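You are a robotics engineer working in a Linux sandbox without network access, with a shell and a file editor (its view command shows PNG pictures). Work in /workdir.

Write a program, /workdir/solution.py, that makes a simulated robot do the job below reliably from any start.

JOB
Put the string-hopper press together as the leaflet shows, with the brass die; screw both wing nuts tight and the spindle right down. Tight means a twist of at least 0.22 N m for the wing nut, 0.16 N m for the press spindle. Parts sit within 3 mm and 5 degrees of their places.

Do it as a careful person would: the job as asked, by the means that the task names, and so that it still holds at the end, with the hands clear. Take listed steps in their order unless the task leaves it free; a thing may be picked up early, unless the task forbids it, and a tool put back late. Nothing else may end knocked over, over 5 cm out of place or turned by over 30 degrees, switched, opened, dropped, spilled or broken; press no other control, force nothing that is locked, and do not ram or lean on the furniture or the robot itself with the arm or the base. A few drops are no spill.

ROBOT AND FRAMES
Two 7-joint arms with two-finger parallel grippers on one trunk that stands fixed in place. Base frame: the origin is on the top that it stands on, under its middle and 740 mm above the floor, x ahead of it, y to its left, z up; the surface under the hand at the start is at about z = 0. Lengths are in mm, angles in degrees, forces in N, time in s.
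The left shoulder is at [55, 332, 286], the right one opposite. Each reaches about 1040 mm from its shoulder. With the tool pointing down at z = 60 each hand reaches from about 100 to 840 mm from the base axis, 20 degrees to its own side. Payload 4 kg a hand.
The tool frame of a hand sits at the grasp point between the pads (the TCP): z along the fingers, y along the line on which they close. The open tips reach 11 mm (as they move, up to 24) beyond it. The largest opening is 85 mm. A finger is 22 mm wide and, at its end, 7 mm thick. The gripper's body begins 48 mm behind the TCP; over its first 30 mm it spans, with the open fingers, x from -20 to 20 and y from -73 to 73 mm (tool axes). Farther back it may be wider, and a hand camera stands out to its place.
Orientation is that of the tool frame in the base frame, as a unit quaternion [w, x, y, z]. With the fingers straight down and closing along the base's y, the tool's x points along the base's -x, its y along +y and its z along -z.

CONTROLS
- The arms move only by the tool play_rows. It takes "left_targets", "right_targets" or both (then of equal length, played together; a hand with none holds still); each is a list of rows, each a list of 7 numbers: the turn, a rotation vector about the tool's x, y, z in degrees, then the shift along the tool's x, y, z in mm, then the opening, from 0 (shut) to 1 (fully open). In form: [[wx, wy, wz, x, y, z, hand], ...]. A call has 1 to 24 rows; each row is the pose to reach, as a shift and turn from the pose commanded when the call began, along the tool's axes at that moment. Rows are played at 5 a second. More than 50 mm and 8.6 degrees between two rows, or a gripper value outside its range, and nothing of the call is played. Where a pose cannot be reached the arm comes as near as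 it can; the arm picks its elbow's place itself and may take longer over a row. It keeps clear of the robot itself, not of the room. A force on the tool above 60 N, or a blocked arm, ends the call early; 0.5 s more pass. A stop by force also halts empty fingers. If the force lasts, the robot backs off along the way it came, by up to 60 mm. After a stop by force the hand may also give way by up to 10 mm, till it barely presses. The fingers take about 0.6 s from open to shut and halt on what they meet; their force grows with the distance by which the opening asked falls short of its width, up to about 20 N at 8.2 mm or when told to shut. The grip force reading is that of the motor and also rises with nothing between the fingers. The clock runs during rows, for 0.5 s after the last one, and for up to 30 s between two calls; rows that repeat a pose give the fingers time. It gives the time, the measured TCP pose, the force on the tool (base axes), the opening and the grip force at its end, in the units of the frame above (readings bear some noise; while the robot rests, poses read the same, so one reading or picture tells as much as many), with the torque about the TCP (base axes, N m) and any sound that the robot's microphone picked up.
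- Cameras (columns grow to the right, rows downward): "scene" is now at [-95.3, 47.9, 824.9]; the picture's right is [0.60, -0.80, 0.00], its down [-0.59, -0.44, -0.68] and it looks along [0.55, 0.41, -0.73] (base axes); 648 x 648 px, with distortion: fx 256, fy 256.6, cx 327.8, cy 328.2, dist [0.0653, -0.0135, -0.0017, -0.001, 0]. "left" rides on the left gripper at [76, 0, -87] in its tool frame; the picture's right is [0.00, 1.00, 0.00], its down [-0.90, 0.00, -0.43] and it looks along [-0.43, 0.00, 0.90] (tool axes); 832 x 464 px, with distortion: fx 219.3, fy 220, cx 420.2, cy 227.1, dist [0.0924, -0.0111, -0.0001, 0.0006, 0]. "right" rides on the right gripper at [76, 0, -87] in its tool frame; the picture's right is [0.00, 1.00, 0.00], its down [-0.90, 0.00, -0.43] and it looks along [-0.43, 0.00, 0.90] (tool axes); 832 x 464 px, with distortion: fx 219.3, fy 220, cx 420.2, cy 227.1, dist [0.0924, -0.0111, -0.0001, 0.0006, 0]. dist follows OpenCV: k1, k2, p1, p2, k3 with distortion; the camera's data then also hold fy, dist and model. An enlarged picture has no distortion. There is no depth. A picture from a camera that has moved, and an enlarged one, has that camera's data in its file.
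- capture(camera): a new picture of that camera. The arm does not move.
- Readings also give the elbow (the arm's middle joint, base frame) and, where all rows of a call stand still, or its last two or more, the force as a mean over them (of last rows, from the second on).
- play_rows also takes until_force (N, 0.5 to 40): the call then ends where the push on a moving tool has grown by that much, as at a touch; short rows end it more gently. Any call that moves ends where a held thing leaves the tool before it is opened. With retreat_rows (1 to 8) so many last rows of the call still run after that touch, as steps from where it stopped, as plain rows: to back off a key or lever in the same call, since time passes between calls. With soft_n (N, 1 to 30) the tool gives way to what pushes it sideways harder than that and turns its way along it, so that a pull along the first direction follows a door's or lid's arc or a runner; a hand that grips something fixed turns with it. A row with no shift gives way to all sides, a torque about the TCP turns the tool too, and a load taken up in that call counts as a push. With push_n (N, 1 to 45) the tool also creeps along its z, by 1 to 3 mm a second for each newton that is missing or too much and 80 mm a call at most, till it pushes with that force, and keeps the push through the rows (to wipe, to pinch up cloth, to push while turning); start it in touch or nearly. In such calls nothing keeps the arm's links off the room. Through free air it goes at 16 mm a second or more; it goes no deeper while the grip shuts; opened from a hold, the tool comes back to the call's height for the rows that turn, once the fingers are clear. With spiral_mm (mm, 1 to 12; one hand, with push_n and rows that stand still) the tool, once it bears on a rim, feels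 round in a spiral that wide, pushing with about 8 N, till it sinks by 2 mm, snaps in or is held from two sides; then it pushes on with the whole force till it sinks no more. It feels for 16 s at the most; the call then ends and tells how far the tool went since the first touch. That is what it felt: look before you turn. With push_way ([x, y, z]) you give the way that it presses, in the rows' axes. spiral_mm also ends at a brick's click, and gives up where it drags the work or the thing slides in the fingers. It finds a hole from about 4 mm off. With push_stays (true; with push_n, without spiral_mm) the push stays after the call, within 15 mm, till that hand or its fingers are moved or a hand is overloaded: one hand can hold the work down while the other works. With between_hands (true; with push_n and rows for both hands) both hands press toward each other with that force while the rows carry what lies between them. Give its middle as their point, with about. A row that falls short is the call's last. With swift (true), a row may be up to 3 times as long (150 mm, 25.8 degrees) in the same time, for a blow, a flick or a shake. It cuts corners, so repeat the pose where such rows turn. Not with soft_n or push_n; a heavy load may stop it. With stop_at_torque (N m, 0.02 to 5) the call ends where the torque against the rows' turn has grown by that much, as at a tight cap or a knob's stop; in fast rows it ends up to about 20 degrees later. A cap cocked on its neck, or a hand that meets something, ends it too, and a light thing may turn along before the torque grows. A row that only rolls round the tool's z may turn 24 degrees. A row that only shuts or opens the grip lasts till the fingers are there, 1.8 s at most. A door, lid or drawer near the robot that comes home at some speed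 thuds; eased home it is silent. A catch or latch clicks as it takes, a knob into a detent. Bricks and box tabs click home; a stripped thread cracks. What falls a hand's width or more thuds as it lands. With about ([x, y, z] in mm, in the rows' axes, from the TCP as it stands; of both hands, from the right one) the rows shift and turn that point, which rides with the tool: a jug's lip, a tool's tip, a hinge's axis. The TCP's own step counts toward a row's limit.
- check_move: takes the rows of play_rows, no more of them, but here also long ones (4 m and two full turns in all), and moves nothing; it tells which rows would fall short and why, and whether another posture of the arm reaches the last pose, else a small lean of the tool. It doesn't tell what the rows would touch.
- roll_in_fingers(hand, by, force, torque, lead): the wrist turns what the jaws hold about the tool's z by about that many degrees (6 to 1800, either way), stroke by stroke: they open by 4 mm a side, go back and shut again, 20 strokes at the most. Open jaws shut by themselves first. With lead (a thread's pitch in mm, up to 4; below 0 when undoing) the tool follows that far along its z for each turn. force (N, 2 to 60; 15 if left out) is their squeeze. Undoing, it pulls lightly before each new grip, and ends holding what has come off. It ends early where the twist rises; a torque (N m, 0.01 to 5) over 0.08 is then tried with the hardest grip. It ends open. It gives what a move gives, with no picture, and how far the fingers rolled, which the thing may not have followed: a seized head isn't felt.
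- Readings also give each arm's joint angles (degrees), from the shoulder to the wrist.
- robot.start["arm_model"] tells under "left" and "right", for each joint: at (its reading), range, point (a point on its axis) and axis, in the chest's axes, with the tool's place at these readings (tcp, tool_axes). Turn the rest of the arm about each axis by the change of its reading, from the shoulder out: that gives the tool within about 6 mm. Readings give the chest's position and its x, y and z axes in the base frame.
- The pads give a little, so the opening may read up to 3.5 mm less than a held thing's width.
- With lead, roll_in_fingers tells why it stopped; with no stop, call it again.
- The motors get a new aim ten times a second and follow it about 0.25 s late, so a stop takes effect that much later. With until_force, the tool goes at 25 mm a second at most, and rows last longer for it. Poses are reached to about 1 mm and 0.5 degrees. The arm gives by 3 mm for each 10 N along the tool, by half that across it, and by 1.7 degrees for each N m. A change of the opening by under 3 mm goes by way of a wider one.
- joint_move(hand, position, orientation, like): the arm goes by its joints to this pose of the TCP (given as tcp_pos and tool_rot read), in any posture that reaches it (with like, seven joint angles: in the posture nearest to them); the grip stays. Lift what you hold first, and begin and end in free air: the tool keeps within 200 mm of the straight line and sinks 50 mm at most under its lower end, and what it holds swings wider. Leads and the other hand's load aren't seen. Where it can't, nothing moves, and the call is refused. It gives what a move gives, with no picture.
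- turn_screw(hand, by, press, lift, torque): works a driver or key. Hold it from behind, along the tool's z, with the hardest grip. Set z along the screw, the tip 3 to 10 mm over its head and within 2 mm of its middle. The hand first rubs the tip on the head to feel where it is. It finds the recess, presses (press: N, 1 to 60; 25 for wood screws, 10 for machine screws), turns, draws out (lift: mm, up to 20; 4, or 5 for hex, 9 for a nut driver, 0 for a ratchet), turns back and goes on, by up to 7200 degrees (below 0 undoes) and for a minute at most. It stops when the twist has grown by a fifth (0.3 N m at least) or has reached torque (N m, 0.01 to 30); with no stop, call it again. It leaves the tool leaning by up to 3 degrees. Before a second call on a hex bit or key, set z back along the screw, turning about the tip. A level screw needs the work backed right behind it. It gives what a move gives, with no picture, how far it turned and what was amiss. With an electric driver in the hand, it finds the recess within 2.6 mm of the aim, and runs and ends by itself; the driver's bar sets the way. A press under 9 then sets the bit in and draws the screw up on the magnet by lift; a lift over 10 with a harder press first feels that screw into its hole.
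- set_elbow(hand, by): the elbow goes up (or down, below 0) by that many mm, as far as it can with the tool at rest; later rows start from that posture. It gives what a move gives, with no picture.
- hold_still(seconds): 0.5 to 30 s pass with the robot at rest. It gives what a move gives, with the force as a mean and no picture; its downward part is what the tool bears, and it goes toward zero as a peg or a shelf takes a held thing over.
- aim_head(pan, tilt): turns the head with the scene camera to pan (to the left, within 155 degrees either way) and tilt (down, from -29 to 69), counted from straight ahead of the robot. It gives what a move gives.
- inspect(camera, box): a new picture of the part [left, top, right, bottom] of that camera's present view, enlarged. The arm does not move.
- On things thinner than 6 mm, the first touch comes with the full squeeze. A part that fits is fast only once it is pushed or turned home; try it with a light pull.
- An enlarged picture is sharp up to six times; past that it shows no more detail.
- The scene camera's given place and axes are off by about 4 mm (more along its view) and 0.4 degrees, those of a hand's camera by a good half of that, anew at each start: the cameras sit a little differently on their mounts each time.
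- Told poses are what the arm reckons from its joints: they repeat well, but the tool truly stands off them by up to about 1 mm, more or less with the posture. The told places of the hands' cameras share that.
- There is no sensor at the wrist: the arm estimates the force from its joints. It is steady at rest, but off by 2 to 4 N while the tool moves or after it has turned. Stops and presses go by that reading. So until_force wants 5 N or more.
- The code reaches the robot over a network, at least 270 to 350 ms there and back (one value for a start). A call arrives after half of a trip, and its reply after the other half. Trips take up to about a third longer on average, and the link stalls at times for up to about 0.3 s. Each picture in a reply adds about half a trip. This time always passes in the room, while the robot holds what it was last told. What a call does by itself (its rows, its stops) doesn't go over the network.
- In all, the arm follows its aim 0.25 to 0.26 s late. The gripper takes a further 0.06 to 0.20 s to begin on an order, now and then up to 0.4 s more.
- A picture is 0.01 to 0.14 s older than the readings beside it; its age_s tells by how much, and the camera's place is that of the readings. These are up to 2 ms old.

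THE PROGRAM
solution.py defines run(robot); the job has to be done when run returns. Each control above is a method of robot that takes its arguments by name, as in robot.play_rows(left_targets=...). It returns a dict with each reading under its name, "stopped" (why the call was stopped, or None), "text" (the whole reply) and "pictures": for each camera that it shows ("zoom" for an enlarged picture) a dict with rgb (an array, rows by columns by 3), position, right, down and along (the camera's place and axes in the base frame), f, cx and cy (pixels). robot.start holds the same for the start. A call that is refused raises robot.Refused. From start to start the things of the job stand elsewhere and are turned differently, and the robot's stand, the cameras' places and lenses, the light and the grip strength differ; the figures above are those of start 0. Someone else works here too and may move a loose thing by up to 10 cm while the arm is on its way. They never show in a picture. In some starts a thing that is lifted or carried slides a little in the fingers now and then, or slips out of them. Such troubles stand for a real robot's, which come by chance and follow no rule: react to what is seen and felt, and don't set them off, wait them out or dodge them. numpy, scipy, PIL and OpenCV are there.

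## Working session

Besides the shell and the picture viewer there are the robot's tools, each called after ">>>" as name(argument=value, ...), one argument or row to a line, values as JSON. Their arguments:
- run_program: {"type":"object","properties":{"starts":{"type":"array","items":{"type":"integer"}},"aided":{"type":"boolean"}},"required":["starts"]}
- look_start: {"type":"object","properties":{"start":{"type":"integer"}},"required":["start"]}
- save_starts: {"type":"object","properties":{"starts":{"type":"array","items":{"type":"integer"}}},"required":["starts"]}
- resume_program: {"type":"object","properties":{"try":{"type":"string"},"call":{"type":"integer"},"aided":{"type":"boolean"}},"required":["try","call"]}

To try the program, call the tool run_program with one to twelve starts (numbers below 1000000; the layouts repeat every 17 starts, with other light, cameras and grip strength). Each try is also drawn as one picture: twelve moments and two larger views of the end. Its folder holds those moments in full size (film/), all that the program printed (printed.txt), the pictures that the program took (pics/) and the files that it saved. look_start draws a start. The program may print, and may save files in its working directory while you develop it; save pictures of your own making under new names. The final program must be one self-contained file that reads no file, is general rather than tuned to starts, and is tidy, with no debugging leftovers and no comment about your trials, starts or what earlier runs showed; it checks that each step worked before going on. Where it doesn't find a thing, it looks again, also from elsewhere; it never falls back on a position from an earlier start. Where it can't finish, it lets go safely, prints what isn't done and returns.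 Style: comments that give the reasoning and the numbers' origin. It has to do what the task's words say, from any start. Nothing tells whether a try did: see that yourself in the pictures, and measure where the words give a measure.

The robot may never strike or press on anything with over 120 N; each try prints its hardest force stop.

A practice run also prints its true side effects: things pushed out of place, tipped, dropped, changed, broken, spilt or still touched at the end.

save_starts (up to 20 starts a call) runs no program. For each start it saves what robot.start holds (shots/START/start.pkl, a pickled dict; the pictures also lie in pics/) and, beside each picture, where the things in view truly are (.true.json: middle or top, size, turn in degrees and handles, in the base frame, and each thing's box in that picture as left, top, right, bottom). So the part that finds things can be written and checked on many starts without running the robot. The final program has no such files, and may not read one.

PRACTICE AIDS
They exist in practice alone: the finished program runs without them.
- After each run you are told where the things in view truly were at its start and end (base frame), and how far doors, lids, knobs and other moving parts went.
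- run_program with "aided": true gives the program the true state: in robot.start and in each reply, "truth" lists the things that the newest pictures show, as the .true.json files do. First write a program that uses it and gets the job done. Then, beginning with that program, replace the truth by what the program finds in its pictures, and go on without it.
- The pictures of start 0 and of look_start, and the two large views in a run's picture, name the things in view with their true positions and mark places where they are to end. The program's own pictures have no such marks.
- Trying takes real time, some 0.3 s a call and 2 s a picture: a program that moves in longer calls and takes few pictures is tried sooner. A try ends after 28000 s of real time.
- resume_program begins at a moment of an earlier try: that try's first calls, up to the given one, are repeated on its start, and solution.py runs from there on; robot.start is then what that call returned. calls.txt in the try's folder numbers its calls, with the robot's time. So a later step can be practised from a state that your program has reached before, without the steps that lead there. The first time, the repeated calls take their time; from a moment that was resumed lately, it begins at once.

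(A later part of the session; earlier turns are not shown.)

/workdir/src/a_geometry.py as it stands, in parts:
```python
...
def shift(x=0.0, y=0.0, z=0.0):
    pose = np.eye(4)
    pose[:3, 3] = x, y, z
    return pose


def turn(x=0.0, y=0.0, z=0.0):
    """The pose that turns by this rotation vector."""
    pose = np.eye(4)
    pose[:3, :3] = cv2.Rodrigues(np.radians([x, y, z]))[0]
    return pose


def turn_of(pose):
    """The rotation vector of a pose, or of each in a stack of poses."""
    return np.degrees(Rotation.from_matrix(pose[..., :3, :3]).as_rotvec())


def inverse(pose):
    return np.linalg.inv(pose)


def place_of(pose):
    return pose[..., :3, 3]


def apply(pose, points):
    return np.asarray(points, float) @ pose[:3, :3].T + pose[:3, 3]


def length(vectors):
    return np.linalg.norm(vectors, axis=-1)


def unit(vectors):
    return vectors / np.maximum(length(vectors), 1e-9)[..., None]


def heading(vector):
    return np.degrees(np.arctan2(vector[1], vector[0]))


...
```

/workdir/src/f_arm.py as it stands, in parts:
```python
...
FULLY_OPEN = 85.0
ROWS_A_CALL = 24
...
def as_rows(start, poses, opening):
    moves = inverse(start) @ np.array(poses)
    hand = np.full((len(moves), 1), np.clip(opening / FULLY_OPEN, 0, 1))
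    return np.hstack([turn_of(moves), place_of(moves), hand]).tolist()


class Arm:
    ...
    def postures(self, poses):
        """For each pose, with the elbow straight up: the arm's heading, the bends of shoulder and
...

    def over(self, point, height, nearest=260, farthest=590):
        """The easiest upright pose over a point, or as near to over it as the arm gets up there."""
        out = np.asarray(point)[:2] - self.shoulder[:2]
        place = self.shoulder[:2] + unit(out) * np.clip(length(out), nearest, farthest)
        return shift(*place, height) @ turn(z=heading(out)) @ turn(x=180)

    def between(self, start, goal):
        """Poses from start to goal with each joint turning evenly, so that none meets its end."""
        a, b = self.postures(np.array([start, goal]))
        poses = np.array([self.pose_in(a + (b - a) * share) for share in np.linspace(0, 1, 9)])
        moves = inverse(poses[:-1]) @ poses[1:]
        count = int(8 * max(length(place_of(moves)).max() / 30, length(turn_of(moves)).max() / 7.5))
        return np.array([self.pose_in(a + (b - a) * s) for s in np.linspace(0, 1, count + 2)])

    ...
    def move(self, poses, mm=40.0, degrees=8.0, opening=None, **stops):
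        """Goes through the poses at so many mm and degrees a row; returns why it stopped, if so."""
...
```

>>> run_program(
  starts=[0,4,9,11],
  aided=true,
)

```text
start 0: the program ran to its end; ended at 51 s after 51 calls; force stops 0; side effects: none; picture: runs/020_start0/film.png
truly, at the start (base frame, mm): press stand middle [366.0, 555.0, 97.0], turned 59.0 degrees; brass die middle [234.0, 669.0, 8.0], turned -90.0 degrees; press barrel middle [324.0, 732.0, 28.0], turned -16.0 degrees; wooden piston middle [420.0, 772.0, 36.0], turned -31.0 degrees; press bridge middle [458.0, 406.0, 11.0], turned -146.0 degrees; wing nut middle [105.0, 493.0, 12.0], turned 120.0 degrees; wing nut middle [197.0, 391.0, 12.0], turned 101.0 degrees; press spindle middle [293.0, 274.0, 13.0], turned 10.0 degrees; leaflet middle [218.0, -91.0, 133.0], turned -135.0 degrees; leaflet middle [557.0, 259.0, 133.0], turned -132.0 degrees; spindle holder middle [347.0, 303.0, 26.0], turned -120.0 degrees; brown mailer tuck flap middle [130.0, 39.0, 2.0], turned to -0.0 degrees (shut 90.0, open 0.0); brown mailer left lid wing middle [149.0, 172.0, 2.0], turned to 0.0 degrees (shut 90.0, open 0.0)
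truly, at the end (base frame, mm): press stand middle [366.0, 555.0, 97.0], turned 59.0 degrees; brass die middle [234.0, 669.0, 8.0], turned -90.0 degrees; press barrel middle [324.0, 732.0, 28.0], turned -16.0 degrees; wooden piston middle [420.0, 772.0, 36.0], turned -31.0 degrees; press bridge middle [458.0, 406.0, 11.0], turned -146.0 degrees; wing nut middle [105.0, 493.0, 12.0], turned 120.0 degrees; wing nut middle [197.0, 391.0, 12.0], turned 101.0 degrees; press spindle middle [293.0, 274.0, 13.0], turned 10.0 degrees; leaflet middle [557.0, 259.0, 133.0], turned -132.0 degrees; star die middle [591.0, 583.0, 8.0], turned 45.0 degrees; lotus knob middle [629.0, 749.0, 27.0], turned 45.0 degrees; spindle holder middle [347.0, 303.0, 26.0], turned -120.0 degrees; leaflet middle [218.0, -91.0, 133.0], turned -135.0 degrees
truly, parts that move: brown mailer tuck flap turns from 90 (shut) to 0 (open) degrees: -0 at the start, -0 to -0 on the way, -0 at the end; brown mailer left lid wing turns from 90 (shut) to 0 (open) degrees: 0 at the start, 0 to 0 on the way, 0 at the end; brown mailer left inner wall turns from 90 (shut) to 0 (open) degrees: 0 at the start, 0 to 0 on the way, 0 at the end; brown mailer left front ear turns from 90 (shut) to 0 (open) degrees: -0 at the start, -0 to -0 on the way, -0 at the end; brown mailer left outer wall turns from 90 (shut) to 0 (open) degrees: -0 at the start, -0 to -0 on the way, -0 at the end; brown mailer left back ear turns from 90 (shut) to 0 (open) degrees: 0 at the start, 0 to 0 on the way, 0 at the end; brown mailer left wall top turns from 90 (shut) to 0 (open) degrees: 0 at the start, 0 to 0 on the way, 0 at the end
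began 22:49:59
True [-33.  -3. -31.  89.  -1.  94.   2.] [-0. -2. 88.  0. 94. -0.]
True [-58.  36. -13.  47.   8.  98.  -4.] [53. 35. 47. -0. 97.  0.]
True [-79.  -7.  -4. 103.  -1.  84.   1.] [ 74.  -7. 103.  -0.  84.  -0.]
True [-48.  -8. -42. 102.  -6.  84.  10.] [ -3.  -7. 103.  -0.  84.  -0.]
True [-32.  39. -35.  46.  22. 100. -11.] [19. 36. 46. -0. 98.  0.]
centre [360. 545.] 32 pictures 73 s real

start 4: the program crashed; ended at 28 s after 20 calls; force stops 0; side effects: none; picture: runs/020_start4/film.png
truly, at the start (base frame, mm): press stand middle [235.0, -215.0, 97.0], turned 89.0 degrees; brass die middle [370.0, -481.0, 8.0], turned 74.0 degrees; press barrel middle [388.0, -172.0, 28.0], turned -55.0 degrees; press bridge middle [81.0, -189.0, 11.0], turned -124.0 degrees; wing nut middle [398.0, -54.0, 12.0], turned 22.0 degrees; wing nut middle [328.0, -32.0, 12.0], turned 178.0 degrees; press spindle middle [253.0, 18.0, 12.0], turned 158.0 degrees; oil cup middle [368.0, -569.0, 14.0], turned 65.0 degrees; oil cup middle [369.0, -659.0, 14.0], turned 100.0 degrees; oil cup middle [282.0, -564.0, 14.0], turned 120.0 degrees; oil cup middle [290.0, -653.0, 14.0], turned 90.0 degrees; lamp foot middle [255.0, -800.0, 115.0], turned 90.0 degrees; brown mailer left front ear middle [376.0, 163.0, 2.0], turned to -0.0 degrees (shut 90.0, open 0.0); brown mailer left inner wall middle [290.0, 86.0, 2.0], turned to -0.0 degrees (shut 90.0, open 0.0); brown mailer left wall top middle [290.0, 120.0, 2.0], turned to -0.0 degrees (shut 90.0, open 0.0); brown mailer left outer wall middle [290.0, 154.0, 2.0], turned to 0.0 degrees (shut 90.0, open 0.0)
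truly, at the end (base frame, mm): press stand middle [235.0, -215.0, 97.0], turned 89.0 degrees; brass die middle [370.0, -481.0, 8.0], turned 74.0 degrees; press barrel middle [388.0, -172.0, 28.0], turned -55.0 degrees; wooden piston middle [183.0, -510.0, 36.0], turned 76.0 degrees; press bridge middle [81.0, -189.0, 11.0], turned -124.0 degrees; wing nut middle [398.0, -54.0, 12.0], turned 22.0 degrees; wing nut middle [328.0, -32.0, 12.0], turned 178.0 degrees; press spindle middle [253.0, 18.0, 12.0], turned 158.0 degrees; spindle holder middle [155.0, -55.0, 26.0], turned 90.0 degrees; leaflet middle [-110.0, -335.0, 133.0], turned 87.0 degrees; brown mailer front wall middle [377.0, 280.0, 2.0], turned to -0.0 degrees (shut 90.0, open 0.0); brown mailer right front ear middle [376.0, 397.0, 2.0], turned to -0.0 degrees (shut 90.0, open 0.0); brown mailer middle [290.0, 280.0, 2.0], turned 90.0 degrees; brown mailer right outer wall middle [290.0, 407.0, 2.0], turned to -0.0 degrees (shut 90.0, open 0.0); brown mailer right wall top middle [290.0, 440.0, 2.0], turned to -0.0 degrees (shut 90.0, open 0.0); brown mailer right inner wall middle [290.0, 474.0, 2.0], turned to 0.0 degrees (shut 90.0, open 0.0)
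truly, parts that move: brown mailer left front ear turns from 90 (shut) to 0 (open) degrees: -0 at the start, -0 to -0 on the way, -0 at the end; brown mailer left inner wall turns from 90 (shut) to 0 (open) degrees: -0 at the start, -0 to -0 on the way, -0 at the end; brown mailer left wall top turns from 90 (shut) to 0 (open) degrees: -0 at the start, -0 to -0 on the way, -0 at the end; brown mailer left outer wall turns from 90 (shut) to 0 (open) degrees: 0 at the start, 0 to 0 on the way, 0 at the end; brown mailer front wall turns from 90 (shut) to 0 (open) degrees: -0 at the start, -0 to -0 on the way, -0 at the end; brown mailer right front ear turns from 90 (shut) to 0 (open) degrees: -0 at the start, -0 to -0 on the way, -0 at the end; brown mailer right outer wall turns from 90 (shut) to 0 (open) degrees: -0 at the start, -0 to -0 on the way, -0 at the end; brown mailer right wall top turns from 90 (shut) to 0 (open) degrees: -0 at the start, -0 to -0 on the way, -0 at the end
began 22:50:01
False [14. -2. 13. 88.  0. 94. -0.] [ 0. -2. 87. -0. 95.  0.]
False [-36.  13.  30.  84.  -7.  85.   7.] [59. 11. 84. -0. 85.  0.]
Traceback (most recent call last):
  File "solution.py", line 234, in run
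    fly(arm,s); c=keep(robot.capture(camera=arm.side),'wide')
    ~~~^^^^^^^
  File "solution.py", line 226, in fly
    way=a.between(up,goal); ok=a.can_follow(way); a.go(way)
                                                  ~~~~^^^^^
  File "solution.py", line 195, in go
    raise Trouble(stopped or "the arm fell short of its pose")
<run_path>.Trouble: the arm fell short of its pose

start 9: the program ran to its end; ended at 58 s after 52 calls; force stops 0; side effects: none; picture: runs/020_start9/film.png
truly, at the start (base frame, mm): press stand middle [197.0, -400.0, 97.0], turned 85.0 degrees; brass die middle [140.0, -570.0, 8.0], turned 52.0 degrees; press barrel middle [272.0, -569.0, 28.0], turned 174.0 degrees; wooden piston middle [65.0, -681.0, 36.0], turned 67.0 degrees; press bridge middle [319.0, -300.0, 11.0], turned -89.0 degrees; wing nut middle [356.0, -117.0, 12.0], turned 117.0 degrees; wing nut middle [249.0, -210.0, 12.0], turned 28.0 degrees; press spindle middle [72.0, -116.0, 13.0], turned 174.0 degrees; brown mailer left front ear middle [326.0, 13.0, 2.0], turned to -0.0 degrees (shut 90.0, open 0.0); brown mailer left inner wall middle [240.0, -64.0, 2.0], turned to 0.0 degrees (shut 90.0, open 0.0); brown mailer left wall top middle [240.0, -30.0, 2.0], turned to 0.0 degrees (shut 90.0, open 0.0); brown mailer left outer wall middle [240.0, 3.0, 2.0], turned to -0.0 degrees (shut 90.0, open 0.0); brown mailer front wall middle [327.0, 130.0, 2.0], turned to 0.0 degrees (shut 90.0, open 0.0); oil cup middle [318.0, -719.0, 14.0], turned 65.0 degrees; brown mailer middle [240.0, 130.0, 2.0], turned 90.0 degrees; brown mailer left back ear middle [154.0, 13.0, 2.0], turned to 0.0 degrees (shut 90.0, open 0.0)
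truly, at the end (base frame, mm): press stand middle [197.0, -400.0, 97.0], turned 85.0 degrees; brass die middle [140.0, -570.0, 8.0], turned 52.0 degrees; press barrel middle [272.0, -569.0, 28.0], turned 174.0 degrees; wooden piston middle [65.0, -681.0, 36.0], turned 67.0 degrees; press bridge middle [319.0, -300.0, 11.0], turned -89.0 degrees; wing nut middle [356.0, -117.0, 12.0], turned 117.0 degrees; wing nut middle [249.0, -210.0, 12.0], turned 28.0 degrees; press spindle middle [72.0, -116.0, 13.0], turned 174.0 degrees; oil cup middle [318.0, -719.0, 14.0], turned 65.0 degrees; oil cup middle [232.0, -714.0, 14.0], turned 120.0 degrees; brown mailer right front ear middle [326.0, 247.0, 2.0], turned to -0.0 degrees (shut 90.0, open 0.0); lotus knob middle [135.0, -725.0, 27.0], turned -90.0 degrees; brown mailer right inner wall middle [240.0, 324.0, 2.0], turned to 0.0 degrees (shut 90.0, open 0.0); brown mailer right wall top middle [240.0, 290.0, 2.0], turned to 0.0 degrees (shut 90.0, open 0.0); brown mailer right outer wall middle [240.0, 256.0, 2.0], turned to -0.0 degrees (shut 90.0, open 0.0); star die middle [45.0, -580.0, 8.0], turned -90.0 degrees
truly, parts that move: brown mailer left front ear turns from 90 (shut) to 0 (open) degrees: -0 at the start, -0 to -0 on the way, -0 at the end; brown mailer left inner wall turns from 90 (shut) to 0 (open) degrees: 0 at the start, 0 to 0 on the way, 0 at the end; brown mailer left wall top turns from 90 (shut) to 0 (open) degrees: 0 at the start, 0 to 0 on the way, 0 at the end; brown mailer left outer wall turns from 90 (shut) to 0 (open) degrees: -0 at the start, -0 to -0 on the way, -0 at the end; brown mailer front wall turns from 90 (shut) to 0 (open) degrees: 0 at the start, 0 to 0 on the way, 0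 at the end; brown mailer left back ear turns from 90 (shut) to 0 (open) degrees: 0 at the start, 0 to 0 on the way, 0 at the end; brown mailer right front ear turns from 90 (shut) to 0 (open) degrees: -0 at the start, -0 to -0 on the way, -0 at the end; brown mailer right inner wall turns from 90 (shut) to 0 (open) degrees: 0 at the start, 0 to 0 on the way, 0 at the end
began 22:50:01
False [31. -3. 29. 88.  1. 94. -2.] [ 0. -2. 88. -0. 94.  0.]
False [-42.   6. -29.  91.   3.  84.  -4.] [16.  6. 90. -0. 84. -0.]
True [-74.  -7.   5. 103.   0.  84.  -1.] [ 81.  -7. 103.  -0.  84.  -0.]
False [  6. -32. -56. 105. -26.  94.  43.] [-103.   -7.  103.    0.   84.   -0.]
True [-76. -18. -96.  91. -18.  86.  19.] [-38.   6.  90.   0.  84.   0.]
centre [ 215. -360.] 31 pictures 87 s real

start 11: the program ran to its end; ended at 53 s after 50 calls; force stops 0; side effects: none; picture: runs/020_start11/film.png
truly, at the start (base frame, mm): press stand middle [398.0, 497.0, 97.0], turned 59.0 degrees; brass die middle [335.0, 708.0, 8.0], turned 60.0 degrees; press barrel middle [430.0, 744.0, 28.0], turned 134.0 degrees; wooden piston middle [255.0, 638.0, 36.0], turned -110.0 degrees; press bridge middle [463.0, 370.0, 11.0], turned 41.0 degrees; wing nut middle [225.0, 556.0, 12.0], turned -143.0 degrees; wing nut middle [185.0, 433.0, 12.0], turned 24.0 degrees; press spindle middle [247.0, 411.0, 35.0], turned 52.0 degrees; leaflet middle [218.0, -91.0, 133.0], turned -135.0 degrees; brown mailer tuck flap middle [130.0, 39.0, 2.0], turned to -0.0 degrees (shut 90.0, open 0.0); brown mailer left lid wing middle [149.0, 172.0, 2.0], turned to 0.0 degrees (shut 90.0, open 0.0)
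truly, at the end (base frame, mm): press stand middle [398.0, 497.0, 97.0], turned 59.0 degrees; brass die middle [335.0, 708.0, 8.0], turned 60.0 degrees; press barrel middle [430.0, 744.0, 28.0], turned 134.0 degrees; wooden piston middle [255.0, 638.0, 36.0], turned -110.0 degrees; press bridge middle [463.0, 370.0, 11.0], turned 41.0 degrees; wing nut middle [225.0, 556.0, 12.0], turned -143.0 degrees; wing nut middle [185.0, 433.0, 12.0], turned 24.0 degrees; press spindle middle [247.0, 411.0, 35.0], turned 52.0 degrees; leaflet middle [608.0, 310.0, 133.0], turned -134.0 degrees; star die middle [591.0, 583.0, 8.0], turned 45.0 degrees; spindle holder middle [284.0, 360.0, 26.0], turned -135.0 degrees; leaflet middle [218.0, -91.0, 133.0], turned -135.0 degrees
truly, parts that move: brown mailer tuck flap turns from 90 (shut) to 0 (open) degrees: -0 at the start, -0 to -0 on the way, -0 at the end; brown mailer left lid wing turns from 90 (shut) to 0 (open) degrees: 0 at the start, 0 to 0 on the way, 0 at the end; brown mailer left inner wall turns from 90 (shut) to 0 (open) degrees: 0 at the start, 0 to 0 on the way, 0 at the end; brown mailer left front ear turns from 90 (shut) to 0 (open) degrees: -0 at the start, -0 to -0 on the way, -0 at the end; brown mailer left outer wall turns from 90 (shut) to 0 (open) degrees: -0 at the start, -0 to -0 on the way, -0 at the end; brown mailer left back ear turns from 90 (shut) to 0 (open) degrees: 0 at the start, 0 to 0 on the way, 0 at the end; brown mailer left wall top turns from 90 (shut) to 0 (open) degrees: 0 at the start, 0 to 0 on the way, 0 at the end; brown mailer lid turns from 90 (shut) to 0 (open) degrees: -0 at the start, -0 to -0 on the way, -0 at the end
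began 22:50:00
True [-28.  -3. -27.  88.  -1.  94.   1.] [ 0. -2. 87.  0. 94.  0.]
True [-40.  35.   8.  49.  -4.  97.   3.] [43. 35. 48.  0. 97. -0.]
True [-48.  -8.  15. 103.   2.  84.  -2.] [ 66.  -7. 103.  -0.  84.   0.]
True [-15.  -7. -23. 102.  -3.  84.   5.] [-12.  -7. 103.  -0.  84.   0.]
True [-16.  35. -16.  49.  10.  97.  -5.] [ 9. 34. 49.  0. 96. -0.]
centre [385. 490.] 31 pictures 75 s real
```

```bash
cd /workdir; cat > dev/y1.py <<'E'
import time
def run(robot):
    np.set_printoptions(precision=0,suppress=True,linewidth=200)
    arm,idle=Arm(robot,'right'),Arm(robot,'left')
    def chk(a,poses,tag):
        some = [poses[int(i)] for i in np.linspace(0, len(poses) - 1, min(len(poses), ROWS_A_CALL))]
        t=time.time(); r=robot.check_move(**{a.side+'_targets':as_rows(a.pose,some,a.opening)})
        print(tag,poses[-1][:3,3],len(some),round(time.time()-t,1),'s',r['text'][:900],list(r.keys()))
        return 'hand would fall short' not in r['text']
    def fly(a,goal,do=True):
        up=a.pose.copy(); up[2,3]=goal[2,3]
        way=a.between(up,goal); ok=chk(a,way,a.side)
        if do: a.move(way); print('   ',a.pose[:3,3],a.joints,a.postures(a.pose))
    fly(idle,idle.over(idle.shoulder+[300,0,0],420))
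    def P(h,r,z): return arm.over(arm.shoulder+apply(turn(z=h),[r,0,0]),z,0,900)
    fly(arm,P(59,377,360))
    for h in (80,90,100,110,120): fly(arm,P(h,260,360),False)
    for h in (-90,-100,-120): fly(arm,P(h,260,360),False)
    fly(arm,P(-30,300,360))
    for r in (220,180,140,100): chk(arm,[P(-30,r,360)],'near')
    for r in (180,140,120,100): chk(arm,[P(-30,r,210)],'near')
E
cat src/a_geometry.py src/f_arm.py dev/y1.py > solution.py
```

```text
(no output)
```

>>> run_program(
  starts=[4],
  aided=true,
)

```text
start 4: the program ran to its end; ended at 27 s after 24 calls; force stops 0; side effects: none; picture: runs/021_start4/film.png
truly, at the start (base frame, mm): press stand middle [235.0, -215.0, 97.0], turned 89.0 degrees; brass die middle [370.0, -481.0, 8.0], turned 74.0 degrees; press barrel middle [388.0, -172.0, 28.0], turned -55.0 degrees; press bridge middle [81.0, -189.0, 11.0], turned -124.0 degrees; wing nut middle [398.0, -54.0, 12.0], turned 22.0 degrees; wing nut middle [328.0, -32.0, 12.0], turned 178.0 degrees; press spindle middle [253.0, 18.0, 12.0], turned 158.0 degrees; oil cup middle [368.0, -569.0, 14.0], turned 65.0 degrees; oil cup middle [369.0, -659.0, 14.0], turned 100.0 degrees; oil cup middle [282.0, -564.0, 14.0], turned 120.0 degrees; oil cup middle [290.0, -653.0, 14.0], turned 90.0 degrees; lamp foot middle [255.0, -800.0, 115.0], turned 90.0 degrees; brown mailer left front ear middle [376.0, 163.0, 2.0], turned to -0.0 degrees (shut 90.0, open 0.0); brown mailer left inner wall middle [290.0, 86.0, 2.0], turned to -0.0 degrees (shut 90.0, open 0.0); brown mailer left wall top middle [290.0, 120.0, 2.0], turned to -0.0 degrees (shut 90.0, open 0.0); brown mailer left outer wall middle [290.0, 154.0, 2.0],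 turned to 0.0 degrees (shut 90.0, open 0.0)
truly, at the end (base frame, mm): press stand middle [235.0, -215.0, 97.0], turned 89.0 degrees; brass die middle [370.0, -481.0, 8.0], turned 74.0 degrees; press barrel middle [388.0, -172.0, 28.0], turned -55.0 degrees; wooden piston middle [183.0, -510.0, 36.0], turned 76.0 degrees; press bridge middle [81.0, -189.0, 11.0], turned -124.0 degrees; wing nut middle [398.0, -54.0, 12.0], turned 22.0 degrees; wing nut middle [328.0, -32.0, 12.0], turned 178.0 degrees; press spindle middle [253.0, 18.0, 12.0], turned 158.0 degrees; oil cup middle [282.0, -564.0, 14.0], turned 120.0 degrees; oil cup middle [368.0, -569.0, 14.0], turned 65.0 degrees; lotus knob middle [185.0, -575.0, 27.0], turned -90.0 degrees; oil cup middle [290.0, -653.0, 14.0], turned 90.0 degrees; oil cup middle [369.0, -659.0, 14.0], turned 100.0 degrees; oil cup middle [212.0, -649.0, 14.0], turned 75.0 degrees; brown mailer front wall middle [377.0, 280.0, 2.0], turned to -0.0 degrees (shut 90.0, open 0.0); brown mailer right front ear middle [376.0, 397.0, 2.0], turned to -0.0 degrees (shut 90.0, open 0.0)
truly, parts that move: brown mailer left front ear turns from 90 (shut) to 0 (open) degrees: -0 at the start, -0 to -0 on the way, -0 at the end; brown mailer left inner wall turns from 90 (shut) to 0 (open) degrees: -0 at the start, -0 to -0 on the way, -0 at the end; brown mailer left wall top turns from 90 (shut) to 0 (open) degrees: -0 at the start, -0 to -0 on the way, -0 at the end; brown mailer left outer wall turns from 90 (shut) to 0 (open) degrees: 0 at the start, 0 to 0 on the way, 0 at the end; brown mailer front wall turns from 90 (shut) to 0 (open) degrees: -0 at the start, -0 to -0 on the way, -0 at the end; brown mailer right front ear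 turns from 90 (shut) to 0 (open) degrees: -0 at the start, -0 to -0 on the way, -0 at the end; brown mailer right outer wall turns from 90 (shut) to 0 (open) degrees: -0 at the start, -0 to -0 on the way, -0 at the end; brown mailer right wall top turns from 90 (shut) to 0 (open) degrees: -0 at the start, -0 to -0 on the way, -0 at the end
ow is in reach ['stopped', 'text', 'every row is in reach', 'truth', 'pictures']
right [ 60. -70. 360.] 9 0.3 s every row is in reach ['stopped', 'text', 'every row is in reach', 'truth', 'pictures']
right [ 15. -74. 360.] 11 0.3 s every row is in reach ['stopped', 'text', 'every row is in reach', 'truth', 'pictures']
right [-29. -86. 360.] 13 0.6 s every row is in reach ['stopped', 'text', 'every row is in reach', 'truth', 'pictures']
right [ -70. -105.  360.] 15 0.6 s right hand would fall short: row 13, 14, 15 (row 13: the arm would meet the robot's body; short by 24.0 mm and 5.0 degrees; another posture of the arm reaches the last pose) ['stopped', 'text', 'right hand would fall short', 'truth', 'pictures']
right [  60. -590.  360.] 24 0.4 s every row is in reach ['stopped', 'text', 'every row is in reach', 'truth', 'pictures']
right [  15. -586.  360.] 24 0.4 s every row is in reach ['stopped', 'text', 'every row is in reach', 'truth', 'pictures']
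right [ -70. -555.  360.] 24 0.3 s every row is in reach ['stopped', 'text', 'every row is in reach', 'truth', 'pictures']
right [ 320. -480.  360.] 21 0.3 s every row is in reach ['stopped', 'text', 'every row is in reach', 'truth', 'pictures']
    [ 321. -480.  360.] [ 16.  -2. -14.  98.  -0.  84.   0.] [-30.  -1.  98.   0.  84.   0.]
near [ 251. -440.  360.] 1 0.6 s every row is in reach ['stopped', 'text', 'every row is in reach', 'truth', 'pictures']
near [ 216. -420.  360.] 1 0.2 s every row is in reach ['stopped', 'text', 'every row is in reach', 'truth', 'pictures']
near [ 181. -400.  360.] 1 0.2 s every row is in reach ['stopped', 'text', 'every row is in reach', 'truth', 'pictures']
near [ 147. -380.  360.] 1 0.2 s every row is in reach ['stopped', 'text', 'every row is in reach', 'truth', 'pictures']
near [ 216. -420.  210.] 1 0.2 s every row is in reach ['stopped', 'text', 'every row is in reach', 'truth', 'pictures']
near [ 181. -400.  210.] 1 0.2 s every row is in reach ['stopped', 'text', 'every row is in reach', 'truth', 'pictures']
near [ 164. -390.  210.] 1 0.3 s every row is in reach ['stopped', 'text', 'every row is in reach', 'truth', 'pictures']
near [ 147. -380.  210.] 1 0.6 s right hand would fall short: row 1 (row 1: the arm would meet the robot's body; short by 7.0 mm and 0.0 degrees; no clear posture reaches the last pose from here; it does with the tool turned by [-4.0, 14.0, 0.0] degrees about the base axes) ['stopped', 'text', 'right hand would fall short', 'truth', 'pictures']
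```

```bash
cd /workdir; head -5 runs/021_start4/printed.txt | cut -c1-500
```

```text
left [360. 330. 420.] 24 1.2 s left hand would fall short: row 24 (row 24: joint 6, 7 at its end (1 is at the shoulder); short by 9.0 mm and 123.0 degrees; another posture of the arm reaches the last pose) ['stopped', 'text', 'left hand would fall short', 'truth', 'pictures']
    [360. 330. 420.] [14. -2. 13. 88.  0. 94. -0.] [ 0. -2. 88. -0. 94. -0.]
right [254.  -7. 360.] 24 2.3 s right hand would fall short: row 19, 20, 21, 22, 23, 24 (row 19: joint 6, 7 at its end (1 is at the shoulder); short by 19.0 mm and 156.0 degrees; another posture of the arm reaches the last pose) ['stopped', 'text', 'right hand would fall short', 'truth', 'pictures']
    [254.  -7. 360.] [-35.  11.  30.  86.  -5.  84.   6.] [59.  9. 87.  0. 84.  0.]
right [105. -74. 360.] 7 0.7 s every row is in reach ['stopped', 'text', 'every row is in reach', 'truth', 'pictures']
```

```bash
cd /workdir; python3 - <<'E'
s=open('src/f_arm.py').read()
s=s.replace('''    moves = inverse(start) @ np.array(poses)
    hand = np.full((len(moves), 1), np.clip(opening / FULLY_OPEN, 0, 1))
    return np.hstack([turn_of(moves), place_of(moves), hand]).tolist()
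''','''    rows = [np.zeros(7)]
    for move in inverse(start) @ np.array(poses):
        rotation = turn_of(move)
        if length(rotation - rows[-1][:3]) > 180:  # past half a turn, go on round the same way
            rotation -= 360 * unit(rotation)
        rows.append(np.hstack([rotation, place_of(move), np.clip(opening / FULLY_OPEN, 0, 1)]))
    return np.array(rows[1:]).tolist()
''')
s=s.replace('''    def over(self, point, height, nearest=260, farthest=590):
        """The easiest upright pose over a point, or as near to over it as the arm gets up there."""
        out = np.asarray(point)[:2] - self.shoulder[:2]
        place = self.shoulder[:2] + unit(out) * np.clip(length(out), nearest, farthest)
        return shift(*place, height) @ turn(z=heading(out)) @ turn(x=180)
''','''    def over(self, point, height):
        """An easy upright pose, as nearly over the point as the arm gets at that height."""
        out = np.asarray(point)[:2] - self.shoulder[:2]
        return (shift(*self.shoulder[:2], height) @ turn(z=np.clip(heading(out), -90, 90))
                @ shift(np.clip(length(out), 260, 590)) @ turn(x=180))
''')
open('src/f_arm.py','w').write(s)
E
cat src/a_geometry.py src/f_arm.py dev/collect.py | sed 's/^        print(ok,np.round(a.joints).*/        if not ok: print("objected")/' > solution.py
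(for i in $(seq 1 30); do sleep 10; echo $(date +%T) $(free -m | sed -n 2p) $(uptime | sed 's/.*load/load/') $(pgrep -fc robot_link); done > /tmp/load.txt 2>&1 &)
```

```text
(no output)
```

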